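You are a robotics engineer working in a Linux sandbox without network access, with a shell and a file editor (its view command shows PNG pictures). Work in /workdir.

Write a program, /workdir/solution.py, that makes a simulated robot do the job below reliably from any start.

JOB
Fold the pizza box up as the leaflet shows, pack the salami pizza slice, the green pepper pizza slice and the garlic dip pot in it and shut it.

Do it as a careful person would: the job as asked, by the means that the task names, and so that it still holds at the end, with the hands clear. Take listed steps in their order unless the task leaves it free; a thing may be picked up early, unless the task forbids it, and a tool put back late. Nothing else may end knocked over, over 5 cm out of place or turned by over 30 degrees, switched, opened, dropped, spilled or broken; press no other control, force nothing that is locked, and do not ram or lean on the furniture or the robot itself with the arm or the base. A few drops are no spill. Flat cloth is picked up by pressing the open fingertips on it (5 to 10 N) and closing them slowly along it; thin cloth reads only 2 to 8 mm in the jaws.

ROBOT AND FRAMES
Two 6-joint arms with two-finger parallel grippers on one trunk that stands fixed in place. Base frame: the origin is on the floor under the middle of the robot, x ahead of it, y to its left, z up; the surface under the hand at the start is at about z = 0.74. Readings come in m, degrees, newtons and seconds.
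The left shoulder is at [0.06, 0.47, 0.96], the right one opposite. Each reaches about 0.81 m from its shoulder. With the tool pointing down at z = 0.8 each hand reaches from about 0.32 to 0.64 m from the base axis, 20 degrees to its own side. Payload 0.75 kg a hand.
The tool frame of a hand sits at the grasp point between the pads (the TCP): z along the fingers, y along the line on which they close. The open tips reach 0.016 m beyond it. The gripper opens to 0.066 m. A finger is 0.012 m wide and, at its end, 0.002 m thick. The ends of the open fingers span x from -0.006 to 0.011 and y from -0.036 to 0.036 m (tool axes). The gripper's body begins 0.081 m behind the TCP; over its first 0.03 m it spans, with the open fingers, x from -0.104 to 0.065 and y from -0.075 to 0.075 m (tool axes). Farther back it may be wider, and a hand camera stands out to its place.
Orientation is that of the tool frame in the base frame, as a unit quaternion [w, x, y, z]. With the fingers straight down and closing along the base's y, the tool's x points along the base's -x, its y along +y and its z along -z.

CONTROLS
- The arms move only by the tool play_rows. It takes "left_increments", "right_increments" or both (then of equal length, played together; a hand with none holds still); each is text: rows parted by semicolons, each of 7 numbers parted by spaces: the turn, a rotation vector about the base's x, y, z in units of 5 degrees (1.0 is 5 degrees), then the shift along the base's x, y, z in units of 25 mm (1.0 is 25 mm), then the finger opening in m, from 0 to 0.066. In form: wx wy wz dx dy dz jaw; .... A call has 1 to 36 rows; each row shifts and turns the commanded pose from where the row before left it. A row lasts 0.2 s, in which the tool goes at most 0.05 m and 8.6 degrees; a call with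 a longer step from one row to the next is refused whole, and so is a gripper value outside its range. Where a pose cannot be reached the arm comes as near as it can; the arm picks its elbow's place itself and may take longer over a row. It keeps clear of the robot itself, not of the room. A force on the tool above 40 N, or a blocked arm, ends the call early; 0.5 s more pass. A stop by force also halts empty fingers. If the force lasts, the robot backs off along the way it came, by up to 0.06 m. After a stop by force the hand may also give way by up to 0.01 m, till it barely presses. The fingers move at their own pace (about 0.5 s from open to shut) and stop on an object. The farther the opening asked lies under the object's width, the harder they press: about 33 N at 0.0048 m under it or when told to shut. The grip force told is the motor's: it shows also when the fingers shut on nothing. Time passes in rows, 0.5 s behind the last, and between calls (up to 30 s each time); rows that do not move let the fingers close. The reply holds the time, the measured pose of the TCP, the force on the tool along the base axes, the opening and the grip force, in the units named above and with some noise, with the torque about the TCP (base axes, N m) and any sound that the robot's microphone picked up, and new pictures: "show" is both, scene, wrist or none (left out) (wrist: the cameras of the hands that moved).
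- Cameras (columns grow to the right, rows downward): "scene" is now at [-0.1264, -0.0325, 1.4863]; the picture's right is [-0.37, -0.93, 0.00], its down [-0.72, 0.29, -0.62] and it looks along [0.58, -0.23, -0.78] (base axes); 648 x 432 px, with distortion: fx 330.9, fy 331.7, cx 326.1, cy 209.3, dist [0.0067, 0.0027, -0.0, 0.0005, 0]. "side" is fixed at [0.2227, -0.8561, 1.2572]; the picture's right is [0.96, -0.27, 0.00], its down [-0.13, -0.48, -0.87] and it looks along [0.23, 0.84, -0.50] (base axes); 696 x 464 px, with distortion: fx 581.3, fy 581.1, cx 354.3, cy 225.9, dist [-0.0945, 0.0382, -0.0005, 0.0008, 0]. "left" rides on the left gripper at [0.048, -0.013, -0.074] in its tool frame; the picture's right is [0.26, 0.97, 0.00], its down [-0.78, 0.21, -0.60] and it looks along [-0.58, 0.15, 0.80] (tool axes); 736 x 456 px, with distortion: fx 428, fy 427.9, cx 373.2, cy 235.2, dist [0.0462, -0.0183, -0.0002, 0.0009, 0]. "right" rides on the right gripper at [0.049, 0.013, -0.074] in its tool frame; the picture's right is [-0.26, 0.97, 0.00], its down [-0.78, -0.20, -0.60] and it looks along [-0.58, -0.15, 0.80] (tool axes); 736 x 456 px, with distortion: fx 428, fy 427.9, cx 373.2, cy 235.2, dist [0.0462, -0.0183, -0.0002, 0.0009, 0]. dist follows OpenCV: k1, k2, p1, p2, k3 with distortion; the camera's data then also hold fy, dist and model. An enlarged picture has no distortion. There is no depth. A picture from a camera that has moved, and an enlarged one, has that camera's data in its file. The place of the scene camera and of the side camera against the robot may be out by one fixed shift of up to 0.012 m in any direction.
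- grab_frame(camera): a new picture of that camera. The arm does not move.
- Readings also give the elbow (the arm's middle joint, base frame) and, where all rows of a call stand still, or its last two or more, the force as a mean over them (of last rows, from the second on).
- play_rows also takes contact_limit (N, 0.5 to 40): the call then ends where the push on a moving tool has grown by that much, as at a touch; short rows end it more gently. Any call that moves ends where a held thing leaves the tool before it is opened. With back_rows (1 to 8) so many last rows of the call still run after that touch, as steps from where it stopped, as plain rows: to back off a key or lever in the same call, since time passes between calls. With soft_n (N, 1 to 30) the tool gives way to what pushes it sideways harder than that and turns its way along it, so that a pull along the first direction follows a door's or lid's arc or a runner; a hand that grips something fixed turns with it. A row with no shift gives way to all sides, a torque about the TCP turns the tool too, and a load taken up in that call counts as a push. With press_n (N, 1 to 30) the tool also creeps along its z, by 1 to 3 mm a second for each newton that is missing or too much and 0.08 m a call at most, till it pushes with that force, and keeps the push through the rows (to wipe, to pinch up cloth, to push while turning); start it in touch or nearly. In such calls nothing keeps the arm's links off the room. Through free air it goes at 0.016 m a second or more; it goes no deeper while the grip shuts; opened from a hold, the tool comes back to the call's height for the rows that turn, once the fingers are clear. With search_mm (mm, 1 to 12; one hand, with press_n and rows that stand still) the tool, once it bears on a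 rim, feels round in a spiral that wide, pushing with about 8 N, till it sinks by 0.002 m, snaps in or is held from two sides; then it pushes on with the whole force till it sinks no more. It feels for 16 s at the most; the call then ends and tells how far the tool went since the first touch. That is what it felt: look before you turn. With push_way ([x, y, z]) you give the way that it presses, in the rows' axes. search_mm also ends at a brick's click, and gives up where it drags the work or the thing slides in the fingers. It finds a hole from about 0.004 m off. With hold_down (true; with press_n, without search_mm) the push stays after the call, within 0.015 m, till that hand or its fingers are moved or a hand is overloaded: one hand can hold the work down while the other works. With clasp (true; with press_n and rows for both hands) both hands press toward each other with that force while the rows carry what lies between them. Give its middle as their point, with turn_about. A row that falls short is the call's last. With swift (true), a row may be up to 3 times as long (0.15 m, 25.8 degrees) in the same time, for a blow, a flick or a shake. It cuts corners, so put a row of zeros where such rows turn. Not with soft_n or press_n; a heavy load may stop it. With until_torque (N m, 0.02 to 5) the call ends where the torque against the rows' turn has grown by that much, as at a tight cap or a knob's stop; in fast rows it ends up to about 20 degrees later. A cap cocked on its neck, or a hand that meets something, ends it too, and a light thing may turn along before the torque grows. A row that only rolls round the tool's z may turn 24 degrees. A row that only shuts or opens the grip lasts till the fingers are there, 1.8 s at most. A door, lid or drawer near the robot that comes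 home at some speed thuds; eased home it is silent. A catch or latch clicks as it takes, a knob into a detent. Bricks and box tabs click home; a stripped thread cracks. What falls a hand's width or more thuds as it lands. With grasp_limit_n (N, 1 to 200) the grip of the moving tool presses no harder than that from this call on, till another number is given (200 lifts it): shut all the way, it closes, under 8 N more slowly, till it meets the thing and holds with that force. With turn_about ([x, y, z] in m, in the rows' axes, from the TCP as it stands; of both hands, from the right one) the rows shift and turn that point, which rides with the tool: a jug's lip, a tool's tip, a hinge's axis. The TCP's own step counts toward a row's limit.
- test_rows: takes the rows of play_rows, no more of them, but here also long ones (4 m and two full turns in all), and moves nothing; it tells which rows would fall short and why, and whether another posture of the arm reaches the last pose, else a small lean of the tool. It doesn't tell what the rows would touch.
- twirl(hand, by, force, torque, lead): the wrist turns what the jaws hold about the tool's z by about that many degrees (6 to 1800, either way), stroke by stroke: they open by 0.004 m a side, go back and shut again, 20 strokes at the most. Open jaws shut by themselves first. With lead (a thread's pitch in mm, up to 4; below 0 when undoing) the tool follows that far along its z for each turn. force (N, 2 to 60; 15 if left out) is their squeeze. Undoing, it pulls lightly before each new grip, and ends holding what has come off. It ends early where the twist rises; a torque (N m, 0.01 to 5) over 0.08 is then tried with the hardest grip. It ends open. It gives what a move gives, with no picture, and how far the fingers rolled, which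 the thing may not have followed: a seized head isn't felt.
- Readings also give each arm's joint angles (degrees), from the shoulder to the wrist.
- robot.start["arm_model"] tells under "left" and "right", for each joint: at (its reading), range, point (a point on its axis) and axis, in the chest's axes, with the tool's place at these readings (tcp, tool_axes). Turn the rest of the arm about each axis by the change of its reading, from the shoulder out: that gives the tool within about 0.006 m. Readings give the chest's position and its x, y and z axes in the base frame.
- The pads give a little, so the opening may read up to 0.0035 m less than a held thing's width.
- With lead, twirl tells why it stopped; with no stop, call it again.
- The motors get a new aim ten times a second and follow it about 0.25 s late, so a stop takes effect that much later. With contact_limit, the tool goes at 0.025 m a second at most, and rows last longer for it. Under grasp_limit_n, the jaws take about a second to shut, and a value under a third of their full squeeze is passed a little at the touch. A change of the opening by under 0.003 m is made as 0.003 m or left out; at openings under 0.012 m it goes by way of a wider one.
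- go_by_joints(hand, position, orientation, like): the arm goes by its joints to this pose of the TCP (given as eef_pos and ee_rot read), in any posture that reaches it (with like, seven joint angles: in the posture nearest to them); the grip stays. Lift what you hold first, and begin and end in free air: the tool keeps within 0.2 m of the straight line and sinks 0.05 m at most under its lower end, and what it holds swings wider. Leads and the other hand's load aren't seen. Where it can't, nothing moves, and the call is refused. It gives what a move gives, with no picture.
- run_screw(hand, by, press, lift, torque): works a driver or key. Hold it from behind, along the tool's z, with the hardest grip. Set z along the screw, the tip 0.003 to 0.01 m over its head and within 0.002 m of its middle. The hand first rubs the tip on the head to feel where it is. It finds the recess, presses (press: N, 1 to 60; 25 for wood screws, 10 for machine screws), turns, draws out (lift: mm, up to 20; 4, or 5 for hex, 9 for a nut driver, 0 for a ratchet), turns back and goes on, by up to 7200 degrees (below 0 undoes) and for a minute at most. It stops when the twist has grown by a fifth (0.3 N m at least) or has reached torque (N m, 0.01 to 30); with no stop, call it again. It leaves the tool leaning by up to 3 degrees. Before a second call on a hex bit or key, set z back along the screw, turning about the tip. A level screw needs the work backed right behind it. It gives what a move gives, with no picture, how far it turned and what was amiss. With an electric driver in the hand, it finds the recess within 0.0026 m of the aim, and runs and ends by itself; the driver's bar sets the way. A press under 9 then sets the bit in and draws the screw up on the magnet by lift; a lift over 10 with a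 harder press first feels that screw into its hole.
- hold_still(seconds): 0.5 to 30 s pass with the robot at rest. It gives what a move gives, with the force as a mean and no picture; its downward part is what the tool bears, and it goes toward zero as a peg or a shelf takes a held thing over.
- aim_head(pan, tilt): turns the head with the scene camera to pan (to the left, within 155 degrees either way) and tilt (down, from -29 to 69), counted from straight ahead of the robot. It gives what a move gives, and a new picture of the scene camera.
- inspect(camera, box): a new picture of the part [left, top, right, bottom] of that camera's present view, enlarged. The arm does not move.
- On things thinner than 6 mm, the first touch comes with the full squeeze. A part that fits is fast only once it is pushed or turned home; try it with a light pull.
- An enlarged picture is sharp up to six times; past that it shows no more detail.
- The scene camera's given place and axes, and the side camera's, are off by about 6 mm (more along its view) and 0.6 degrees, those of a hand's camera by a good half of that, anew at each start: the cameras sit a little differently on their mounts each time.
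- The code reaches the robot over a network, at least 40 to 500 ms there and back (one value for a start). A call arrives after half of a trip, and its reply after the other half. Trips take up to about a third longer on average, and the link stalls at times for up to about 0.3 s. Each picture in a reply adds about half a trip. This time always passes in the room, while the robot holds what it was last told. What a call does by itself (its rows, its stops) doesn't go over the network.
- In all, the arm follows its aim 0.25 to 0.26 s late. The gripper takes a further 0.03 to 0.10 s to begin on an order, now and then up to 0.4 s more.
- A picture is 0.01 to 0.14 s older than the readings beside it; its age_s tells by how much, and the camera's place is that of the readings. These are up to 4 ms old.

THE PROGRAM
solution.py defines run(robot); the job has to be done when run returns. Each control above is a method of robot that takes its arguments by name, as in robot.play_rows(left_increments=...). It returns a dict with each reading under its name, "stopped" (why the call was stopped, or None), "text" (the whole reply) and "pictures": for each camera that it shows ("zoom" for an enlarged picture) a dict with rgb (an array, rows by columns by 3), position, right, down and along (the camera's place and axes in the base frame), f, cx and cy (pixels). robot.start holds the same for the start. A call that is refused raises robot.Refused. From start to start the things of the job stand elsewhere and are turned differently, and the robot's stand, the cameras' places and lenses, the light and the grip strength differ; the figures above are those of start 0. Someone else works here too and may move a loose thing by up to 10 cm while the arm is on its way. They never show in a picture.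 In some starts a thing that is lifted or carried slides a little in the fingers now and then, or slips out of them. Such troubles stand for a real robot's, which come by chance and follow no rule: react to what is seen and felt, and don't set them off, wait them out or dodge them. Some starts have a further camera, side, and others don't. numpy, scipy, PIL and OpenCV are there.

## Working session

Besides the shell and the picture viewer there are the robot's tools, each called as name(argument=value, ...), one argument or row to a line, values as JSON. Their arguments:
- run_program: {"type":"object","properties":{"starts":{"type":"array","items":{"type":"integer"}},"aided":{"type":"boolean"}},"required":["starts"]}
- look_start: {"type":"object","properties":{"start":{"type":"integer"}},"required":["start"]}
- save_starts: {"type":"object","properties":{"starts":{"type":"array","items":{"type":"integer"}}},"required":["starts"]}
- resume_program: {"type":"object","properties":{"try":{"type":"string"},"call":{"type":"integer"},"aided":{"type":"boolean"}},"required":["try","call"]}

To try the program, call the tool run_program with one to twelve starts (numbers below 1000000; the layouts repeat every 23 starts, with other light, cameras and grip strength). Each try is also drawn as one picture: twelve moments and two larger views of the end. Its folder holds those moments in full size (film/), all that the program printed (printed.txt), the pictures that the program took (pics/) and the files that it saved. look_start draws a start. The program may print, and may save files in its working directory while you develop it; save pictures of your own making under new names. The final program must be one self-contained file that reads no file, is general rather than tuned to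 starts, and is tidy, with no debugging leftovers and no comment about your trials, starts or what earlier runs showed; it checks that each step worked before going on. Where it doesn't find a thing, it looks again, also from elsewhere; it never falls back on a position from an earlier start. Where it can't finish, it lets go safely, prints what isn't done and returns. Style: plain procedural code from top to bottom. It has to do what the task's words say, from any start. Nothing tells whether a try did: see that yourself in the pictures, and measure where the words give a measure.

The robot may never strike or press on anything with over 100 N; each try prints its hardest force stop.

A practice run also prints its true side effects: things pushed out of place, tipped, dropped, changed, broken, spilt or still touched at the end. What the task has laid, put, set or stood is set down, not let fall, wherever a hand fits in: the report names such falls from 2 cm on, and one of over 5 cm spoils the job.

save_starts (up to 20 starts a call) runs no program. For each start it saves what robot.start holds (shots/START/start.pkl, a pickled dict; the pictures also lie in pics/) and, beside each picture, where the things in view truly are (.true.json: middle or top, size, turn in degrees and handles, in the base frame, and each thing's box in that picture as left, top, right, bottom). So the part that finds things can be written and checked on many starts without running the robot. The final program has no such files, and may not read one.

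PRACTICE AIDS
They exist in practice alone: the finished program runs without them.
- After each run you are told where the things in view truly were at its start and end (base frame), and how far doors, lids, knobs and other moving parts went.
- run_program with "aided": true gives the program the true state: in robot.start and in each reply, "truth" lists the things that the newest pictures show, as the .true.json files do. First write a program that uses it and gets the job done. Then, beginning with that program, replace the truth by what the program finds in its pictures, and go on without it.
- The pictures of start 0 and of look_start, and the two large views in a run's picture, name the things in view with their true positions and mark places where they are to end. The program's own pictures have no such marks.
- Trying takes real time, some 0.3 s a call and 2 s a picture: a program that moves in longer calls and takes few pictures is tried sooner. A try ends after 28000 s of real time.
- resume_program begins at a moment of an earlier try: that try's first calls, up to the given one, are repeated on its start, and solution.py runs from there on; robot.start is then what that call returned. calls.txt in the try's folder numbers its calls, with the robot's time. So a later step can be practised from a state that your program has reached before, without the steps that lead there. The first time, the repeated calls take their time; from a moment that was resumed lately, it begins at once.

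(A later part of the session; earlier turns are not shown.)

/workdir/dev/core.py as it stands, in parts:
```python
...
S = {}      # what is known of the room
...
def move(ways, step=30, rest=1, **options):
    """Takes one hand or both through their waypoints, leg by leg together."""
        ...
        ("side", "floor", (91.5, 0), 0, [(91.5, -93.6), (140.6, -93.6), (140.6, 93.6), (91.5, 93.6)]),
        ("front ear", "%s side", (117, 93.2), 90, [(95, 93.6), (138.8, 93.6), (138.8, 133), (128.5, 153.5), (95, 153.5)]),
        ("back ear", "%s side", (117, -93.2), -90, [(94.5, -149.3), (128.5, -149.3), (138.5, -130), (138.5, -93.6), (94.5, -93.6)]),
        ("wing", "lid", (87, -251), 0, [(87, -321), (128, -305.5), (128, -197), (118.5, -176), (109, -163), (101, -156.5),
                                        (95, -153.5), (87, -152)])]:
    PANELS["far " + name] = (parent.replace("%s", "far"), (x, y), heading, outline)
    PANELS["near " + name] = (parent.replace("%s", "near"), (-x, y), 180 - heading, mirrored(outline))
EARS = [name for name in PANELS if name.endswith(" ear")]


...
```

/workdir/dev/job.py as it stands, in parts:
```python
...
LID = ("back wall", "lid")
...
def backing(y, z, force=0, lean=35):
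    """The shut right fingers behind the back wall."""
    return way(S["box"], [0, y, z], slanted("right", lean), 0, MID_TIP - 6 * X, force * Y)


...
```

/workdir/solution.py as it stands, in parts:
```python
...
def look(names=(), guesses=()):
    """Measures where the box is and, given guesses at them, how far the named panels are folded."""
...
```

```bash
cd /workdir; sed -n 520,1000p solution.py
```

```text
            break
    return x, np.log1p((misfits(x) / tolerance) ** 2).sum()


def moved(box, x):
    return box @ frame([x[0], x[1], 0], turn(Z, x[2]))


def agreement(picture, within=2):
    """The share of the border that lies on the box's outline, among what lies near the box."""
    off = np.abs(distances(picture, silhouette(picture), S["box"], picture["border"]))
    return np.sum(off < within) / max(50, np.sum(off < 25))


def fit_place(picture, tolerances):
    for tolerance in tolerances:
        field, box, spread = silhouette(picture), S["box"], np.array([20, 20, 8])
        x, left = best_fit(lambda x: misfit(picture, field, moved(box, x * spread), tolerance),
                           np.zeros(3), tolerance, trust=20)
        S["box"] = moved(box, x * spread)
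    return left


def find_blank():
    """Searches the scene camera's whole view for the flat blank."""
    learn_colours([S["overview"]])
    picture, found = survey(dict(S["overview"], pitch=4)), []
    for heading in (-60, -30, 0, 30):
        S["box"] = frame([430, 0, 0], turn(Z, heading)) @ frame([0, 90, 0])
        found.append((fit_place(picture, [40, 10]), heading, S["box"]))
    S["box"] = min(found)[2]
    picture = survey(close_up(all_corners(), 40))
    fit_place(picture, [8, 3, 1])
    return picture


def fit_robot(pictures):
    """Fits the joints' offsets, the cameras' mounts and the blank's place to all the pictures at once."""
    spread = np.r_[np.tile([0.8, 0.5, 0.5, 2.5, 2, 2.5] + [3.5] * 3 + [0.35] * 3, 2), [10] * 3, [0.6] * 3, 30, 30, 5]
    box, head = S["box"], frame(told_place(S["overview"])[:3, 3])

    def adopt(x):
        x = x * spread
        for hand, part in zip(HANDS, (x[:12], x[12:24])):
            ARM[hand].update({"offset": part[:6], "mount error": part[6:]})
        S["head"] = head @ slight(x[24:30]) @ np.linalg.inv(head)
        S["box"] = moved(box, x[30:])

    def misfits(x):
        adopt(x)
        return np.concatenate([misfit(p, f, S["box"], tolerance) for p, f in zip(pictures, fields)])

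    x = np.zeros(len(spread))
    for tolerance in (25, 8, 3, 1):
        fields = [silhouette(picture) for picture in pictures]
        x = best_fit(misfits, x, tolerance, trust=1 if tolerance > 4 else 0.15)[0]
        adopt(x)


def sketch(picture, folds):
    """Which panel each pixel would show with these folds; 0 where there is none."""
    eye, (K, _) = eye_of(picture), lens(picture)
    labels, nearness = np.zeros(picture["kind"].shape, np.uint8), np.zeros(picture["kind"].shape, np.float32)
    for label, name in enumerate(PANELS, 1):
        corners = corners_of(name, S["box"], folds).mean(0)
        mask = cv2.fillPoly(np.zeros_like(labels), [np.int32(pixels_of(picture, corners) * 16)], 1, shift=4)
        left, top, width, height = cv2.boundingRect(mask)
        v, u = part = np.s_[top:top + height, left:left + width]
        first, second, third = unapply(eye, corners[:3])
        normal = np.cross(second - first, third - first)
        a, b, c = normal @ np.linalg.inv(K) / (normal @ first)
        near = a * np.r_[u] + b * np.r_[v][:, None] + c
        shows = (mask[part] > 0) & (near > nearness[part])
        labels[part][shows], nearness[part][shows] = label, near[shows]
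    return labels


def likeness(picture, folds):
    """How well the box with these folds explains the picture's edges and colours."""
    if "edges" not in picture:
        slope = np.linalg.norm(np.gradient(np.log(picture["light"])), axis=0)
        slope = cv2.GaussianBlur(slope, (0, 0), 1.2)
        picture["edges"] = slope / (slope + 0.04)
    labels = sketch(picture, folds)
    lines, near_lines = (cv2.morphologyEx(labels, cv2.MORPH_GRADIENT, np.ones((n, n), np.uint8)) > 0 for n in (3, 5))
    colours = np.where(labels > 0, picture["kind"], -picture["kind"])
    return (picture["edges"][lines] - 0.25).sum() + 0.25 * np.minimum(colours, 0)[~near_lines].sum()


def fit_folds(picture, names, guesses):
    """Improves each guess at these folds, one fold after the other, and keeps the likeliest."""
    def score(folds):
        return likeness(picture, folds)

    found = []
    for guess in guesses:
        folds = dict(S["folds"], **dict(zip(names, guess)))
        for changes in (np.arange(-24, 25, 4.0), np.arange(-3, 4.0)):
            for name in names:
                angles = folds[name] + np.array(sorted(changes, key=abs))
                folds = max((dict(folds, **{name: a}) for a in angles if a >= 0 or name in EARS), key=score)
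        found.append(folds)
    S["folds"] = max(found, key=score)


def locate(picture):
    """Fits the box's place, from near where it was and, if need be, from farther off."""
    start, found = S["box"], []
    for tolerances in ([3, 1], [8, 3, 1], [40, 15, 6, 3, 1]):
        S["box"] = start
        fit_place(picture, tolerances)
        found.append((agreement(picture), len(found), S["box"]))
        if found[-1][0] > 0.8 and apart(start, S["box"]) < 4:
            break
    share, _, S["box"] = max(found)
    return share


def look(names=(), guesses=()):
    """Measures where the box is and, given guesses at them, how far the named panels are folded."""
    box = S["box"]
    for _ in range(2):
        flat = [corners_of(name, S["box"], dict.fromkeys(PANELS, 0))[0] for name in PANELS]
        picture = survey(close_up(np.vstack([all_corners(), *flat]), 40))
        share = locate(picture)
        if names:
            fit_folds(picture, names, guesses)
            share = locate(picture)
        if share > 0.6 and apart(box, S["box"], [(0, 0, 0)]) < 150:
            return
        S["box"] = box
        fit_place(survey(dict(photo("scene"), pitch=4)), [40, 10])
    S["box"] = box
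    raise Mishap("the box was lost from sight")


# Hues, as they differ from the card's, and how much they vary.
CHEESE, WHITE = ((0.07, -0.39), 0.1), ((-0.13, 0.15), 0.1)
SALAMI, PEPPER = ((0.85, 0.15), 0.25), ((-0.35, -0.62), 0.19)
TOPPINGS = [(-24, 8, 9.5), (-6.3, -8.3, 9), (14, 2, 8), (33, -1, 6.3)]
BOARD = 12.0


def spot_food(picture, name, region):
    """Matches a thing's top to the picture, laid flat over a region. Returns the match and the thing's frame."""
    top = 22 if "pot" in name else 16
    (x0, x1), (y0, y1) = region
    xs, ys = np.mgrid[x0:x1, y0:y1]
    pixels = pixels_of(picture, np.dstack([xs, ys, np.full(xs.shape, BOARD + top)])).reshape(*xs.shape, 2)
    table, card = S["colours"][picture["camera"]]
    hue, light = (cv2.remap(picture[k], pixels.astype(np.float32), None, cv2.INTER_LINEAR) for k in ("hue", "light"))
    dx, dy = np.mgrid[-55:56, -55:56]

    def share(colour, mask, weight=1):
        like = np.exp(-0.5 * (((hue - card - colour[0]) / colour[1]) ** 2).sum(2)) * weight * (light > 0)
        return cv2.filter2D(like.astype(np.float32), -1, mask / mask.sum(), borderType=cv2.BORDER_CONSTANT)

    def match(heading):
        x, y = dx * cos(heading) + dy * sin(heading), dy * cos(heading) - dx * sin(heading)
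        if "pot" in name:
            bright, r = np.clip(2 * light / np.median(picture["light"]) - 2, 0, 1), np.hypot(x, y)
            scores = share(WHITE, r < 26, bright) - 2 * share(WHITE, (r > 27) & (r < 36), bright)
        else:
            rim = np.min([np.hypot(x - a, y - b) - r for a, b, r in TOPPINGS], axis=0)
            colour, topping = (SALAMI, rim < 0) if "salami" in name else (PEPPER, (rim < 0) & (rim > -3.5))
            cheese = (np.abs(y) < 15.7 - 0.175 * x) & (np.abs(x - 4) < 43) & ~topping
            scores = np.sqrt(np.maximum(0, share(CHEESE, cheese) * share(colour, topping)))
        return scores.max(), heading, scores.argmax()

    score, heading, index = match(90)
    if "pot" not in name:
        heading = max(map(match, range(-90, 270, 10)))[1]
        score, heading, index = max(map(match, range(heading - 6, heading + 7)))
    spot, eye = np.array([xs.flat[index], ys.flat[index], BOARD + top]), eye_of(picture)[:3, 3]
    x, y, _ = unapply(S["box"], spot)
    beside = share((table - card, 0.1), np.abs(np.hypot(dx, dy) - 45) < 8).flat[index]
    level = CARD if abs(x) < 95 and -330 < y < 100 else 0 if beside > 0.6 else BOARD
    spot = eye + (spot - eye) * (eye[2] - level - top) / (eye[2] - spot[2])
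    return score, frame(spot - top * Z, turn(Z, heading))


# ------------------------------------------------------------ common moves

def other(hand):
    return HANDS[hand == "left"]


def shifted(w, by, **changes):
    return dict(w, point=w["point"] + by, **changes)


def radial(a):
    return X * cos(a) + Z * sin(a)


def outward(hand, point):
    """The level way from a shoulder to a point."""
    return unit((point - S["chest"] - np.array(ARM[hand]["model"]["point"][1]) * 1000) * [1, 1, 0])


def slanted(hand, lean, flip=1):
    """Tool axes in the box's frame: leaning away from the hand's own side, closing along x."""
    side = ARM[hand]["side"]
    return tool(-Z * cos(lean) - side * Y * sin(lean), flip * side * X)


def risen(hand, height=110):
    w = ARM[hand]["aim"]
    return shifted(w, Z * max(0, height - w["point"][2]), force=np.zeros(3))


def parked(hand):
    p = np.array([300, 430 * ARM[hand]["side"], 190.0])
    return way(WORLD, p, tool(-Z, np.cross(Z, outward(hand, p))), OPEN)


def park(*hands):
    move({hand: [risen(hand)] for hand in hands}, rest=0)
    for hand in hands:
        if ARM[hand]["adrift"]:
            regain_track(hand, *ARM[hand]["sent"], read_joints(hand))
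    move({hand: swing(hand, parked(hand)) for hand in hands})


def lift_off(*hands):
    aims = {hand: dict(ARM[hand]["aim"], force=np.zeros(3)) for hand in hands}
    move({hand: [w, shifted(w, 12 * Z)] for hand, w in aims.items()}, step=6, rest=0)


def let_go(*hands):
    lift_off(*hands)
    park(*hands)


def withdraw():
    """Gets the hands clear after a mishap: food is put back, the jaws let go and back out the way they point."""
    way_back, S["way back"] = S["way back"], []
    if way_back and gap("right") > 20:
        go("right", dict(risen("right", 80), jaw=0), *way_back, step=10)
    for hand in sorted(HANDS, key=lambda hand: -ARM[hand]["aim"]["force"][2]):
        if ARM[hand]["aim"]["point"][2] < 180:
            w = dict(ARM[hand]["aim"], force=np.zeros(3), jaw=min(OPEN, gap(hand) + 10))
            go(hand, w, rest=3, grasp_limit_n=200)
            go(hand, shifted(w, 5 * Z - 50 * w["R"][:, 2]), step=8)
    for hand in HANDS:
        park(hand)


def nudge(hand, by):
    arm = ARM[hand]
    arm["bias"] = arm["bias"] + solve_joints(hand, tcp_of(arm["aim"]) + by, arm["aim"]["R"], arm["q"]) - arm["q"]


def hover(hand, place):
    """Takes a hand to place(), which depends on where the box lies, till the box is seen to lie there."""
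    for _ in range(3):
        box = S["box"]
        travel(hand, place())
        look()
        if apart(box, S["box"]) < 10:
            return
    raise Mishap("the box does not lie still")


def hold(hand, spot, press):
    """Pins the card to the table with the fingertips, at a spot (x, y, lean, opening) of the box."""
    x, y, lean, jaw = spot

    def at(height, force=0):
        return way(S["box"], [x, y, height], slanted(hand, lean), jaw, (6, 0, 16), -force * Z)

    hover(hand, lambda: at(110))
    go(hand, at(110), at(12))
    settle(hand, within=3)
    go(hand, at(CARD), at(CARD, press), step=4)
    ARM[hand]["pin"] = ARM[hand]["aim"]
    look()


def work(hand, ways, **options):
    """Moves a hand while the other one, which pins the card, meets most of its level push."""
    pin = ARM[other(hand)]["pin"]
    holding = [dict(pin, force=pin["force"] - 0.8 * w["force"] * [1, 1, 0]) for w in ways]
    move({hand: ways, other(hand): holding}, **options)


# ------------------------------------------------------------- calibration

# What a hand camera looks at (y on the blank), from how far, and the tool's lean, cant and roll.
VIEWS = {
    "left": [(130, 320, 45, 30, -150), (130, 200, -15, 30, 90), (60, 240, 15, 15, 90), (-40, 240, 0, -30, 0),
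             (60, 280, 15, 0, 0), (130, 240, -15, 30, 0), (60, 240, 15, 0, -90), (130, 280, 45, -30, -180)],
    "right": [(-100, 320, 30, 15, 90), (-180, 240, 15, 0, 90), (-100, 280, 0, -30, 30), (-260, 280, -15, 30, 30),
              (-180, 280, 15, 0, 0), (-100, 320, 45, -30, -90), (-260, 320, 45, -30, -180), (-100, 240, 30, 15, -120)]}


def view_from(hand, target, distance, lean, cant, roll):
    side, mount = ARM[hand]["side"], ARM[hand]["mount"]
    out = outward(hand, target)
    R = turn(out, cant * side) @ tool(out * sin(lean) - Z * cos(lean), np.cross(Z, out)) @ turn(Z, roll * side)
    p = target - R @ apply(mount, distance * Z)
    travel(hand, way(WORLD, [p[0], p[1], max(p[2], 100)], R, OPEN, np.zeros(3)), rest=3)
    return photo(hand)


def calibrate():
    """Uses the flat blank as a target to learn where the hands and the cameras truly are."""
    for hand in HANDS:
        w = parked(hand)
        regain_track(hand, tcp_of(w), w["R"], posture_for(hand, w))
        take_stock(hand)
    for pan, tilt in [(5, 55), (-5, 52), (12, 57)]:
        control("aim_head", pan=pan, tilt=tilt)
        S.update(head=WORLD, overview=photo("scene"))
        pictures = [find_blank()]
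        if agreement(pictures[0], 8) < 0.5:
            continue
        for hand in HANDS:
            views = [view_from(hand, apply(S["box"], y * Y), *how) for y, *how in VIEWS[hand]]
            park(hand)
            learn_colours(views)
            pictures += map(survey, views)
        fit_robot(pictures)
        for hand in HANDS:
            take_stock(hand)
        pictures.append(survey(close_up(all_corners(), 40)))
        shares = [agreement(picture) for picture in pictures]
        if min(shares[0], shares[-1], np.median(shares[1:9]), np.median(shares[9:])) > 0.7:
            return
    raise Trouble("the flat blank was not found")


def review(*what):
    """Looks with the hands clear; if the box is not found, the left hand's camera searches from above."""
    for y in (130, -40):
        try:
            return look(*what)
        except Mishap:
            fit_place(survey(view_from("left", np.array([420, y, 0]), 340, 15, 0, 0)), [40, 10])
            park("left")
    look(*what)


# ---------------------------------------------------------- moving the box

def slide_blank(x, y, heading):
    """Slides the flat blank over the table under the fingertips of both hands."""
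    goal = frame([x, y, 0], turn(Z, heading))
    spots, leans = {"left": (0, 30), "right": (35, -237)}, {"left": 25, "right": 8}

    def at(hand, box, height, force=(0, 0, 0)):
        return way(WORLD, apply(box, [*spots[hand], height]), slanted(hand, leans[hand]), 0, (6, 0, 16), force)

    if apart(S["box"], goal) < 15:
        return
    move({hand: swing(hand, at(hand, S["box"], 110)) for hand in HANDS}, rest=0)
    for _ in range(7):
        start = S["box"]
        move({hand: [at(hand, start, 14)] for hand in HANDS})
        settle(*HANDS, within=3)
        look()
        if apart(start, S["box"]) > 10:
            continue
        # The fingertips slip on the card, so they go somewhat farther than it is to go.
        shares = np.linspace(0, 1 + min(0.6, 20 / apart(start, goal)), 5)
        shift, spin = unapply(start, goal[:3, 3]), heading - turn_of(start[:3, :3])[2]
        stops = [moved(start, share * np.r_[shift[:2], spin]) for share in shares]
        move({hand: [at(hand, start, CARD), at(hand, start, CARD, -8 * Z)] for hand in HANDS}, step=5)
        ways = {}
        for hand in HANDS:
            drag = 5 * unit(at(hand, goal, 0)["point"] - at(hand, start, 0)["point"])
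            ways[hand] = [at(hand, box, CARD, drag - 8 * Z) for box in stops]
        move(ways, step=6, rest=2)
        for hand in HANDS:
            ARM[hand]["aim"] = shifted(ARM[hand]["aim"], -miss(hand) * [1, 1, 0])
        lift_off(*HANDS)
        S["box"] = stops[2]
        look()
        if apart(S["box"], goal) < 15:
            break
    park(*HANDS)
    look()
    if apart(S["box"], goal) > 35:
        raise Mishap("the blank could not be slid into place")


def carry_box(x, y, heading):
    """Pulls the box over the table by its far side wall."""
    goal = frame([x, y, 0], turn(Z, heading))

    def at(box, height, jaw):
        return way(box, [91.5, 40, height], slanted("left", 15), jaw)

    for _ in range(4):
        if apart(S["box"], goal) < 10:
            return
        hover("left", lambda: at(S["box"], 110, 36))
        go("left", at(S["box"], 110, 36), at(S["box"], 30, 36))
        settle("left", within=2)
        go("left", at(S["box"], 30, 0), rest=4, grasp_limit_n=10)
        if gap("left") > 0.8:
            go("left", at(goal, 30, 0), step=6)
            settle("left", within=1.5)
            S["box"] = goal
        go("left", at(S["box"], 30, 30), rest=2, grasp_limit_n=200)
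        park("left")
        look()
    if apart(S["box"], goal) > 20:
        raise Mishap("the box could not be moved into place")


def bring_box(x, y, heading):
    """Takes the box to where both arms reach what they have to do next."""
    if S["folds"]["far side"] < 15:
        slide_blank(x, y, heading)
    elif S["folds"]["far side"] > 70:
        carry_box(x, y, heading)


# ----------------------------------------------------------------- folding

FRONT = ("front wall", "wall top", "inner wall")
FLOOR_SPOT = (0, -35, 40, 0)
LID_SPOT = (0, -206, 39, 0)


def crease_at(name, x, y):
    """A crease's frame, moved along the crease to lie abreast of a place on the box."""
    C = crease(name)
    return C @ frame([0, unapply(C, apply(S["box"], [x, y, 0]))[1], 0])


def scoop(lean, cant, side):
    """Tool axes in a crease's frame: the jaws close across the crease."""
    up = X * sin(lean) + Z * cos(lean)
    return tool(-up * cos(cant) - Y * sin(cant), side * (X * cos(lean) - Z * sin(lean)))


def springs_back_to(top):
    return 0.665 * (top - 15) - 4


def follow(hand, at, C, angles, stretches, inward=0, again=0, step=6):
    """Carries a panel round its crease; what the hand falls behind is made up in the next stretch."""
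    for arc in np.array_split(angles, min(stretches, len(angles))) + [angles[-1:]] * again:
        work(hand, [at(a) for a in arc], step=step)
        out = C[:3, :3] @ unit(where(hand, ARM[hand]["aim"]["tip"], C) * [1, 0, 1])
        ahead = np.cross(out, C[:3, 1])
        lag = np.clip(miss(hand) @ ahead, -10, 10)
        if again and arc[-1] == angles[-1] and abs(lag) < 1.5:
            break
        nudge(hand, 0.7 * lag * ahead + inward * np.clip(miss(hand) @ out, -8, 8) * out)


def fold_up(name, hand, length, place, need, top, flip=-1):
    """Wedges a fingertip under a panel's edge and carries the panel round to `top`; that takes `need` N."""
    C = crease_at(name, *place)
    sense = np.sign((S["box"][:3, 1] * ARM[hand]["side"] + S["box"][:3, 0]) @ C[:3, 1])
    side, push = flip * sense, max(7, 1.7 * need)

    def at(point, force, lean=16, cant=25, toe=4, jaw=OPEN):
        R = turn(Z, toe * sense) @ scoop(lean, cant * sense, side)
        return way(C, point, R, jaw, fingertip(side, jaw) + 6 * sense * side * X, force)

    def beside(out, height, force):
        return at([length + out, 0, height], force, 6, -3, -8)

    def under(a, off=0, load=1):
        depth = np.interp(a, [30, 72], [5, length * 0.25])
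        point = radial(a) * length - radial(max(a, 72)) * depth - radial(a + 90) * (CARD / 2 + off)
        ears = np.interp(a, [132, 142], [0, 10]) if "side" in name else 0
        inward = np.interp(a, [15, 30, 45, 90], [push, need, 0.55 * need, 0.15 * need])
        force = (need * min(1, a / 15) + ears) * radial(a + 90) - inward * radial(a)
        lean = np.interp(a, [90, 150], [16, 34 if name == "flap" else 16])
        return at(point, force * load, lean, jaw=np.interp(a, [30, 70], [OPEN, 30]))

    now = S["folds"][name]
    if 15 < now < 60:
        start = shifted(under(now, 4, 0), C[:3, 0] * 16)
        travel(hand, shifted(start, 90 * Z), start)
        settle(hand, within=2)
```

```bash
cd /workdir; sed -n 1000,1502p solution.py
```

```text
        settle(hand, within=2)
        go(hand, under(now, 4, 0), step=5)
    else:
        travel(hand, beside(7, 110, 0 * Z), beside(7, 9, 0 * Z))
        settle(hand)
        go(hand, beside(7, -1, -5 * Z), step=4)
        work(hand, [beside(1.7, -1, -(push + 2) * X - 5 * Z)], step=2)
        work(hand, [at([length + 1.5, 0, -1.5], -(push + 1) * X - 4 * Z, 6, 25, -8),
                    at([length - 2, 0, -1.5], -(push + 2) * X - 3 * Z)], step=2.5)
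        follow(hand, under, C, np.arange(8, 45, 2.0), 5)
        now = 45
    follow(hand, under, C, np.arange(min(top, 132), now, -3.0)[::-1], 4, 0.4, step=8)
    if top > 132:
        follow(hand, under, C, np.arange(top, 132, -2.0)[::-1], 3, 0.4, again=3, step=8)
    ARM[hand]["bias"] *= 0
    rest = springs_back_to(top) - 6
    work(hand, [under(a, min(5, (top - a) / 8), 0) for a in np.linspace(top - 5, rest, 10)], step=10)
    away = radial(min(85, rest)) * (0.25 * length + 5) + 4 * X
    go(hand, shifted(ARM[hand]["aim"], C[:3, :3] @ away), step=10, rest=0)
    go(hand, risen(hand))
    S["folds"][name] = springs_back_to(top)


def finger_shape(side, jaw):
    return np.array([[1 + x * (6 + d / 3), side * (jaw / 2 + y), 16 - d]
                     for d in range(0, 50, 2) for x in (-1, 1) for y in (0.035 * d, 2 + 0.4 * d)])


def push_ear(name, hand, top, tilt=0):
    """Sweeps an ear of a standing wall inward with the side of a finger."""
    C = crease(name)
    up, to_crease = np.sign(C[2, 1]) * Y, C[:3, :3].T @ S["box"][:3, :3]
    side = -np.sign((to_crease @ slanted(hand, 30, -1))[2, 1])

    def at(a, height=0, off=0, force=0):
        R = to_crease @ slanted(hand, 30 + tilt * np.interp(a, [-30, 60], [1, 0]), -1)
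        jaw, normal = np.interp(a, [-20, 30], [OPEN, 40]), radial(a + 90)
        shape = (finger_shape(side, jaw) - fingertip(side, jaw)) @ R.T
        bulge = (shape[shape @ up < 38] @ normal).max()
        point = radial(a) * 42 - normal * (bulge + CARD / 2 + off) + up * (height - 16)
        w = way(C, point, R, jaw, fingertip(side, jaw), force * normal)
        return shifted(w, Z * max(0, 8 - w["point"][2]))

    now = S["folds"][name]
    travel(hand, at(now, 100, 12), at(now, 0, 12))
    settle(hand, within=3)
    for arc in np.array_split(np.linspace(now, top, 28), 4):
        go(hand, *[at(a, force=2.5) for a in arc], step=8, rest=3 if arc[-1] == top else 1)
    go(hand, *[at(a, off=3) for a in np.linspace(top - 15, 75, 6)], at(75, 100, 5), step=12)
    S["folds"][name] = 85


def press_side(name):
    """Brings a side wall back upright; folding its ears has pulled it outward."""
    C = crease_at(name, 0, 50)
    R = C[:3, :3].T @ S["box"][:3, :3] @ slanted("left", 30, -1)

    def at(a, up=0, force=0):
        point = radial(a) * 32 - radial(a + 90) * CARD / 2 + up * Z
        return way(C, point, R, 50, fingertip(np.sign(R[0, 1]), 50), force * radial(a + 90))

    travel("left", at(55, 70), at(55))
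    settle("left", within=2)
    go("left", at(80, 0, 1), at(96, 0, 4), step=4, rest=5)
    go("left", at(60), at(60, 70), step=10)
    S["folds"][name] = 90


def roll_inner_wall():
    """Rolls the inner wall over the ears with the left hand and squeezes it against the front wall."""
    hand, C = "left", crease("front wall")

    def pusher(wall, top, inner, force=0 * Z, off=0):
        fold, way_on = top + inner, wall + top + inner
        off += CARD / 2 + np.interp(fold, [120, 150], [2, 0])
        point = 48.9 * radial(wall) + 6.7 * radial(wall + top) - off * radial(way_on + 90) \
            + np.interp(fold, [110, 150], [35, 42]) * radial(way_on)
        return way(C, point, scoop(np.interp(fold, [80, 150], [40, 0]), 0, 1), 56, fingertip(-1, 56), force)

    def clamp(x, jaw, force, height=3):
        return way(C, [x, 0, height], scoop(0, 0, 1), jaw, MID_TIP, force)

    def pad(height, force, jaw=24):
        return way(C, [face, 0, height], scoop(0, 0, 1), jaw, fingertip(-1, jaw), force)

    now = [S["folds"][name] for name in FRONT]
    outside = shifted(pusher(*now, off=22), 45 * C[:3, :3] @ radial(now[0]))
    travel(hand, shifted(outside, 45 * Z), outside)
    go(hand, pusher(*now, off=22), pusher(*now, off=6), step=15)
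    settle(hand, within=2)
    # The three folds and the push along x and z, stage by stage.
    stages = np.array([[0, 0, 0, 0, 0], [90, 7, 6, -4, 0], [90, 30, 13, -5, -4], [90, 60, 13, -2, -7],
                       [90, 92, 16, 2, -8], [90, 95, 55, 6, -5]], float)
    stages[:, :3] = np.maximum(stages[:, :3], now)
    for stretch in np.array_split(np.linspace(0, 5, 26), 5):
        keys = [[np.interp(u, range(6), column) for column in stages.T] for u in stretch]
        work(hand, [pusher(*key[:3], key[3] * X + key[4] * Z) for key in keys], step=5)
        nudge(hand, 0.4 * np.clip(miss(hand), -4, 4))
    work(hand, [clamp(-11, 42, 6 * X - 3 * Z, 2)], step=3, rest=2)
    ARM[hand]["bias"] *= 0
    work(hand, [clamp(-11, 24, 8 * X), clamp(-8, 0, 10 * X + 5 * Z)], rest=5)
    for pull in (10, 14, 18):
        if gap(hand) > 11:
            work(hand, [clamp(3.5 - gap(hand) / 2, 0, pull * X + 8 * Z)], rest=6)
    face = where(hand, fingertip(-1, gap(hand)), C)[0]
    ARM[hand]["aim"] = pad(3, 10 * X + 5 * Z, gap(hand))
    work(hand, [pad(3, 12 * X), pad(16, 12 * X + 8 * Z)], step=3)
    for height in (12, 8, 3):
        work(hand, [pad(height, 10 * X - 9 * Z)], step=1, rest=3)
    work(hand, [pad(3, 5 * X - 4 * Z)], rest=10)
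    work(hand, [pad(3, 0 * X), shifted(pad(5, 0 * X), -6 * C[:3, 0])], step=2, rest=3)
    go(hand, risen(hand))
    S["folds"].update(dict.fromkeys(FRONT, 90))


def press_ridge():
    """Presses on top of the rolled wall, which sends its tabs into their slots."""
    def at(height, force=0):
        return way(S["box"], [0, 90.5, height], slanted("left", 0), OPEN, MID_TIP, -force * Z)

    hover("left", lambda: at(110))
    go("left", at(110), at(60))
    settle("left")
    for force in (5, 22):
        go("left", at(53, force), step=3, rest=5)
    go("left", at(53), at(80), step=8)


def fold_panel(name, hand, place, spot, enough, top, *how, **options):
    """Folds a panel with the box at `place`, farther each time, till it stays at `enough` degrees."""
    ears = [ear for ear in EARS if PANELS[ear][0] == name]
    for more in (0, 2, 4, 5):
        try:
            bring_box(*place)
            hold(other(hand), spot, 20)
            fold_up(name, hand, *how, top + more, **options)
            S["folds"].update(dict.fromkeys(ears, -38))
            park(hand)
            let_go(other(hand))
        except Mishap:
            withdraw()
        review([name, *ears], [(0, 0, 0), (45, 0, 0), (88, -38, -38)])
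        if S["folds"][name] >= enough:
            return
    raise Trouble("the %s does not stay folded" % name)


def fold_ear(name, hand, place, spot, top, tilt=0):
    for more in (0, 3, 5, 6):
        try:
            bring_box(*place)
            hold(other(hand), spot, 15)
            push_ear(name, hand, top + more, tilt)
            park(hand)
            let_go(other(hand))
        except Mishap:
            withdraw()
        review([PANELS[name][0], name], [(84, angle) for angle in (-40, 0, 45, 85)])
        if S["folds"][name] > 72:
            return
    raise Trouble("the %s does not stay folded" % name)


def fold_sides():
    fold_panel("far side", "left", (380, 120, 0), (-10, -35, 35, OPEN), 78, 159, 49.1, (0, 42), 7)
    fold_panel("near side", "right", (413, 106, 2), (15, -2, 30, OPEN), 78, 159, 49.1, (0, -68), 7, flip=1)


def fold_ears():
    # A back ear that stays short of square rubs on the back wall as this comes up.
    fold_ear("near back ear", "right", (412, 106, 1), (0, 25, 30, OPEN), 162)
    fold_ear("far back ear", "right", (388, 115, -6), (0, 25, 30, OPEN), 172, tilt=5)
    fold_ear("far front ear", "left", (388, 115, -6), FLOOR_SPOT, 160)
    fold_ear("near front ear", "left", (388, 115, -6), FLOOR_SPOT, 160)


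def fold_front():
    for _ in range(4):
        try:
            bring_box(388, 115, -6)
            hold("right", FLOOR_SPOT, 21)
            press_side("near side")
            press_side("far side")
            if S["folds"]["front wall"] < 28:
                fold_up("front wall", "left", 103.6, (0, 0), 3.5, 88)
                park("left")
                look(["front wall"], [(0,), (45,)])
            if S["folds"]["front wall"] >= 28:
                roll_inner_wall()
            park("left")
            let_go("right")
        except Mishap:
            withdraw()
        review(FRONT, [(0, 0, 0), (45, 0, 0), (45, 45, 45), (90, 90, 90)])
        if S["folds"]["front wall"] > 82 and S["folds"]["wall top"] + S["folds"]["inner wall"] > 160:
            break
    else:
        raise Trouble("the inner wall does not lock")
    S["folds"].update({name: 90 for name in PANELS if name in FRONT or "side" in name or "front ear" in name})
    try:
        press_ridge()
        park("left")
    except Mishap:
        withdraw()
    review()


def fold_lid_edges():
    fold_panel("far wing", "right", (400, 146, -2), LID_SPOT, 86, 166, 41, (0, -285), 8)
    fold_panel("near wing", "right", (388, 158, 11), LID_SPOT, 86, 168, 41, (0, -285), 8)
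    # The flap has to stay short of upright: its spring against the inner wall is what keeps the lid shut.
    fold_panel("flap", "right", (388, 158, 11), LID_SPOT, 68, 140, 39.5, (0, 0), 8)


# -------------------------------------------------------------------- food

# Where each thing goes in the box: x, y and the way a slice points.
PLACES = {"salami pizza slice": (44, -12, 76), "green pepper pizza slice": (-44, -12, 104), "garlic dip pot": (0, 42, 90)}
FAIR_MATCH = 0.25


def food_near(name, point, reach):
    """The thing's frame, if the scene camera shows it within reach of a point."""
    region = [(int(v - reach), int(v + reach)) for v in point[:2]]
    picture = close_up([[x, y, z] for x in region[0] for y in region[1] for z in (0, 35)], 0)
    score, T = spot_food(picture, name, region)
    return T if score > FAIR_MATCH else None


def find_food(name):
    """Looks for a thing beside the box, then on it, then from above with the right hand's camera."""
    for point in ([440, -390], [400, -100], [400, 120]):
        T = food_near(name, point, 210)
        if T is not None:
            return T
    for y in (-400, -200, 0):
        picture = view_from("right", np.array([450, y, 0]), 300, 35, -15, -150)
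        park("right")
        score, T = spot_food(picture, name, [(220, 620), (y - 200, y + 200)])
        if score > FAIR_MATCH:
            return T
    raise Trouble("the %s was not found" % name)


def put_in_box(name, T):
    """Takes a thing, which was seen at T, lightly by its sides and sets it down at its place."""
    hand, pot = "right", "pot" in name
    x, y, heading = PLACES[name]
    goal = S["box"] @ frame([x, y, CARD], turn(Z, heading))
    lean, middle, tip = (33, [0, 0, 20], [1, 0, 0]) if pot else (22, [-6, 0, 11], [1, 0, 10])
    outline = [[-40, 0, 0], [40, 0, 0]]

    def at(T, up, jaw, back=0):
        return way(T, middle + up * Z - back * X, tool(X * sin(lean) - Z * cos(lean), Y), jaw, tip)

    def over(T, height, jaw):
        return at(T, height - T[2, 3], jaw)

    def route():
        """Over the flap, along the lid's middle and in between the back ears: clear of the wings and walls."""
        start = unapply(S["box"], T[:3, 3])[1]
        return [over(S["box"] @ frame([0, y, 0], turn(Z, 90)), height, 0)
                for y, height in [(-400, 88), (-300, 88), (-70, 70)] if y > start - 40]

    travel(hand, over(T, 90, OPEN), rest=0)
    for _ in range(4):
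        go(hand, at(T, 26, OPEN, 12), step=20)
        settle(hand, within=2)
        before, T = T, food_near(name, T[:3, 3], 170)
        if T is None:
            raise Mishap("the %s has gone" % name)
        if apart(before, T, outline) < 7:
            T = before
            break
        go(hand, over(before, 66, OPEN), over(T, 66, OPEN), rest=0)
    go(hand, at(T, 0, OPEN), step=8)
    settle(hand, within=1.5)
    S["set down"].discard(name)
    go(hand, at(T, 0, 0), rest=7, grasp_limit_n=5)
    width, S["way back"] = gap(hand), [over(T, 70, 0), at(T, 0, 0)]
    if not 25 < width < 58:
        raise Mishap("the grip missed the %s" % name)
    for ways, step in [([at(T, 15, 0)], 5), ([over(T, 75, 0), *route(), over(goal, 66, 0)], 24),
                       ([at(goal, 14, 0)], 12)]:
        go(hand, *ways, step=step)
        if gap(hand) < 20:
            raise Mishap("the %s has slipped out" % name)
    settle(hand, within=1.5)
    go(hand, at(goal, -1, 0), step=4, rest=2)
    S["set down"].add(name)
    S["way back"], jaw = [], min(OPEN, width + 12)
    go(hand, at(goal, -1, jaw), rest=3)
    go(hand, at(goal, 25, jaw), step=8, rest=0)
    go(hand, risen(hand), grasp_limit_n=200)


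def is_packed(name):
    T = food_near(name, S["box"][:3, 3], 130) if name in S["set down"] else None
    return T is not None and np.abs(unapply(S["box"], T[:3, 3])[:2] - PLACES[name][:2]).max() < 18


def pack_food():
    S["set down"] = set()
    for tries_left in range(9, -1, -1):
        name = next((name for name in PLACES if not is_packed(name)), None)
        if name is None:
            return
        if not tries_left:
            raise Trouble("the %s could not be packed" % name)
        try:
            bring_box(350, 92, -6)
            put_in_box(name, find_food(name))
            park("right")
        except Mishap:
            withdraw()
        review()


# ----------------------------------------------------------------- the lid

LID = ("back wall", "lid")


def on_lid(back, lid, r, force=(0, 0, 0)):
    """The shut right fingers on the lid's outer face, r from its crease."""
    tilt = back + lid
    off = np.interp(tilt, [140, 180], [0, 4])
    point = apply(panel_frame("lid", WORLD, {"back wall": back, "lid": lid}), [20, -145.6 - r, -off])
    return way(S["box"], point, slanted("right", np.interp(tilt, [60, 120, 150], [55, 42, 52])), 0, MID_TIP, force)


def backing(y, z, force=0, lean=35):
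    """The shut right fingers behind the back wall."""
    return way(S["box"], [0, y, z], slanted("right", lean), 0, MID_TIP - 6 * X, force * Y)


def lid_at(tilt):
    back = min(90, tilt - min(11, tilt / 8))
    push = np.interp(tilt, [20, 80, 145, 160], [1, 2.5, 2.5, 3]) * (Y * sin(tilt) + Z * cos(tilt))
    return on_lid(back, tilt - back, np.interp(tilt, [50, 80, 100, 125], [165, 100, 90, 85]), push)


def lid_tilt():
    return S["folds"]["back wall"] + S["folds"]["lid"]


def lift_lid():
    """Lifts the flat lid by a wing, so far that it stays a little off the table afterwards."""
    def pinch(tilt, jaw, force=0, up=0):
        folds = dict(S["folds"], **{"back wall": 0.62 * tilt, "lid": 0.38 * tilt})
        point = apply(panel_frame("far wing", WORLD, folds), [111, -265, CARD / 2]) + up * Z
        R = turn(Y, 90 - S["folds"]["far wing"]) @ slanted("right", 15 - 0.45 * tilt)
        return way(S["box"], point, R, jaw, MID_TIP, force * (Y * sin(tilt) + Z * cos(tilt)))

    travel("right", pinch(0, 30, up=80), pinch(0, 30))
    settle("right", within=2)
    go("right", pinch(0, 0), rest=4, grasp_limit_n=8)
    go("right", *[pinch(tilt, 0, 2) for tilt in np.arange(2, 63, 3.0)], step=12)
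    go("right", *[pinch(tilt, 0) for tilt in np.arange(59, 22, -4.0)], rest=2)
    go("right", pinch(23, 26), rest=2, grasp_limit_n=200)
    go("right", pinch(23, 26, up=70), rest=0)
    park("right")
    S["folds"].update({"back wall": 10, "lid": 3})
    look(LID, [(0, 0), (10, 3)])


def push_back_wall():
    """For a lid that has bent at its own crease: the fingers slide down it and lift the back wall itself."""
    back, lid = (S["folds"][name] for name in LID)
    go("right", on_lid(back, lid, 110), on_lid(back, lid, 25), backing(-152, 10, lean=42), step=10)
    go("right", *[backing(-99 - 41 * cos(a), 43 * sin(a), 5 * sin(a), 42) for a in range(15, 91, 5)], step=2, rest=2)
    look(LID, [(70, 47), (88, 47)])
    go("right", backing(-99, 43, 5, 42), step=3, rest=2)
    go("right", backing(-100, 56, 3, 42), step=6, rest=0)


def raise_lid():
    """The left hand holds the box by its far wall, while the right one pushes the lid up from behind."""

    def rim(height, jaw, force=0, y=40):
        return way(S["box"], [91.5, y, height], slanted("left", 42, -1), jaw, MID_TIP, -force * Z)

    held = lid_tilt() < 115 or S["folds"]["back wall"] < 45
    if held:
        hover("left", lambda: rim(120, 26, y=100))
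        go("left", rim(120, 26, y=100), rim(66, 26, y=60), rim(38, 26))
        settle("left", within=2)
        go("left", rim(38, 0), rest=4)
        go("left", rim(38, 0, 6))
    if lid_tilt() < 8:
        lift_lid()
    if lid_tilt() < 8:
        raise Mishap("the lid has not come off the table")
    if lid_tilt() < 45:
        start = 15
        travel("right", on_lid(30, 0, 260), on_lid(7.5, 0, 235), step=20)
        go("right", on_lid(7.5, 0, 165), step=10)
    else:
        start = min(lid_tilt() - 25, 120)
        travel("right", shifted(lid_at(start), -70 * S["box"][:3, 1]))
    if start < 85:
        for arc in np.array_split(np.arange(start, 91, 3.0), 2):
            go("right", *map(lid_at, arc), step=12)
        S["folds"].update({"back wall": 79, "lid": 11})
        look(LID, [(79, 11), (50, 45), (25, 80)])
        start = 93
    if held and S["folds"]["lid"] > S["folds"]["back wall"]:
        push_back_wall()
        start = 123
    go("right", *map(lid_at, np.arange(start, 131, 3.0)), step=12)
    if held:
        go("left", rim(38, 22), rest=3)
        go("left", rim(66, 22, y=70), rim(70, 22, y=130), step=10, rest=0)
        go("left", rim(170, 22, y=160))
    go("right", *map(lid_at, np.arange(132, 156, 2.0)), step=8)
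    S["folds"].update({"back wall": 90, "lid": 66, "far back ear": 90, "near back ear": 90})
    look(LID, [(90, 66), (30, 115)])
    if S["folds"]["back wall"] < 65:
        raise Mishap("the back wall has not come up")


def astride(rise, fold, lid_off=0, flap_off=0, push=0):
    """The left jaws astride the lid's front corner: one fingertip on the lid, one on the flap."""
    folds = {"back wall": 89, "lid": 91 - rise, "flap": fold}
    top = apply(panel_frame("lid", WORLD, folds), [0, -299, -lid_off])
    front = apply(panel_frame("flap", WORLD, folds), [0, -355, -flap_off])
    jaw = min(OPEN, np.linalg.norm(front - top))
    return way(S["box"], top, tool(np.cross(front - top, X), front - top), jaw, fingertip(-1, jaw),
               -push * Y - (2 + push / 5) * Z * (lid_off == 0))


def tuck_flap():
    """The left hand takes the lid over and bends the flap in, while the right one backs the box."""

    def both(*lefts, **options):
        move({"left": lefts, "right": [backing(-99.5, 30, -0.7 * w["force"] @ S["box"][:3, 1]) for w in lefts]}, **options)

    def pressing(height, force):
        return way(S["box"], [0, 57, height], tool(-Z, Y), 60, fingertip(-1, 60), -force * Z)

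    fold = S["folds"]["flap"]
    hover("left", lambda: shifted(astride(26, fold, 14, 12), 40 * Z))
    go("left", astride(26, fold, 14, 12), step=10)
    settle("left", within=2)
    go("left", astride(26, fold, 0, 8), astride(19, fold, 0, 8), step=5)
    go("right", shifted(ARM["right"]["aim"], 25 * Z, force=np.zeros(3)), backing(-120, 85), backing(-112, 30), step=10)
    S["folds"].update({"back wall": 89, "lid": 72})
    look()
    settle("right", within=2)
    go("right", backing(-100, 30), step=4)
    both(*[astride(19, a, push=np.interp(a, [fold, 115], [0, 5])) for a in np.linspace(fold, 115, 8)], step=4, rest=3)
    both(*[astride(rise, 97 + rise, push=4.5) for rise in np.linspace(18, 10.5, 8)], step=3, rest=3)
    both(pressing(77, 2), step=4, rest=2)
    for height, force in [(55, 2), (52, 3), (52, 6), (52, 9), (52, 12)]:
        if where("left", fingertip(-1, 60))[2] > 52:
            both(pressing(height, force), step=2, rest=3)
    go("right", backing(-112, 32), step=4, rest=0)
    go("left", pressing(52, 0), pressing(62, 0), step=2)
    S["folds"].update({"back wall": 89, "lid": 91})
    let_go(*HANDS)


def shut_lid():
    for _ in range(4):
        try:
            raise_lid()
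            tuck_flap()
        except Mishap:
            withdraw()
        control("hold_still", seconds=5)
        review(LID, [(0, 0), (10, 3), (50, 13), (50, 56), (86, 56), (88, 92)])
        if lid_tilt() > 174:
            return
        look(["flap"], [(0,), (40,), (78,)])
        if S["folds"]["flap"] < 50:
            break
    raise Trouble("the lid does not stay shut")


# ----------------------------------------------------------------- the job

STEPS = [("finding the blank", calibrate),
         ("folding the side walls up", fold_sides),
         ("folding the ears in", fold_ears),
         ("folding the front wall up and locking the inner wall", fold_front),
         ("folding the lid's wings and flap up", fold_lid_edges),
         ("packing the slices and the dip", pack_food),
         ("shutting the lid", shut_lid)]


def run(robot):
    wake(robot)
    for done, (_, step) in enumerate(STEPS):
        try:
            step()
        except (Trouble, robot.Refused) as trouble:
            print("Stopped: %s. Not done: %s." % (trouble, "; ".join(words for words, _ in STEPS[done:])))
            try:
                withdraw()
            except (Trouble, robot.Refused):
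                print("The hands could not be moved clear.")
            return
    print("The box is folded, packed and shut.")
```

```bash
cd /workdir/dev; cp core.py core_b.py.bak; cp job.py job_b.py.bak
python3 - <<'E'
import re
c=open('core.py').read()
a='''        ("front ear", "%s side", (117, 93.2), 90, [(95, 93.6), (138.8, 93.6), (138.8, 133), (128.5, 153.5), (95, 153.5)]),
        ("back ear", "%s side", (117, -93.2), -90, [(94.5, -149.3), (128.5, -149.3), (138.5, -130), (138.5, -93.6), (94.5, -93.6)]),
        ("wing", "lid", (87, -251), 0, [(87, -321), (128, -305.5), (128, -197), (118.5, -176), (109, -163), (101, -156.5),
                                        (95, -153.5), (87, -152)])]:
'''
b='''        ("front ear", "%s side", (117, 93.2), 90,
         [(95, 93.6), (138.8, 93.6), (138.8, 133), (128.5, 153.5), (95, 153.5)]),
        ("back ear", "%s side", (117, -93.2), -90,
         [(94.5, -149.3), (128.5, -149.3), (138.5, -130), (138.5, -93.6), (94.5, -93.6)]),
        ("wing", "lid", (87, -251), 0,
         [(87, -321), (128, -305.5), (128, -197), (118.5, -176), (109, -163), (101, -156.5), (95, -153.5),
          (87, -152)])]:
'''
assert a in c; open('core.py','w').write(c.replace(a,b))
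j=open('job.py').read()
a='''PLACES = {"salami pizza slice": (44, -12, 76), "green pepper pizza slice": (-44, -12, 104), "garlic dip pot": (0, 42, 90)}
'''
b='''PLACES = {"salami pizza slice": (44, -12, 76),
          "green pepper pizza slice": (-44, -12, 104),
          "garlic dip pot": (0, 42, 90)}
'''
assert a in j; j=j.replace(a,b)
a='''        move({"left": lefts, "right": [backing(-99.5, 30, -0.7 * w["force"] @ S["box"][:3, 1]) for w in lefts]}, **options)
'''
b='''        rights = [backing(-99.5, 30, -0.7 * w["force"] @ S["box"][:3, 1]) for w in lefts]
        move({"left": lefts, "right": rights}, **options)
'''
assert a in j; j=j.replace(a,b)
a='look(LID, [(79, 11), (50, 45), (25, 80)])'
b='look(LID, [(79, 11), (70, 22), (50, 45), (25, 80)])'
assert a in j; j=j.replace(a,b)
a='''"""The left hand holds the box by its far wall, while the right one pushes the lid up from behind."""
'''
open('job.py','w').write(j)
E
grep -n -A3 '^def raise_lid\|^def tuck_flap' job.py; python3 finalize.py; cd ..; python3 -c "import ast;ast.parse(open('solution.py').read())"; grep -n -A4 '^def raise_lid\|^def tuck_flap' solution.py; python3 -m pyflakes solution.py 2>&1 | head
```

```text
713:def raise_lid():
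714-    """The left hand holds the box by its far wall, while the right one pushes the lid up from behind."""
715-    D['tag']='lid'
716-
--
774:def tuck_flap():
775-    """The left hand takes the lid over and bends the flap in, while the right one backs the box."""
776-    D['tag']='tuck'
777-
unused globals set()
undefined set()
long [] lines 1508
1381:def raise_lid():
1382-    """The left hand holds the box by its far wall, while the right one pushes the lid up from behind."""
1383-
1384-    def rim(height, jaw, force=0, y=40):
1385-        return way(S["box"], [91.5, y, height], slanted("left", 42, -1), jaw, MID_TIP, -force * Z)
--
1436:def tuck_flap():
1437-    """The left hand takes the lid over and bends the flap in, while the right one backs the box."""
1438-
1439-    def both(*lefts, **options):
1440-        rights = [backing(-99.5, 30, -0.7 * w["force"] @ S["box"][:3, 1]) for w in lefts]
python3.13: No module named pyflakes
```

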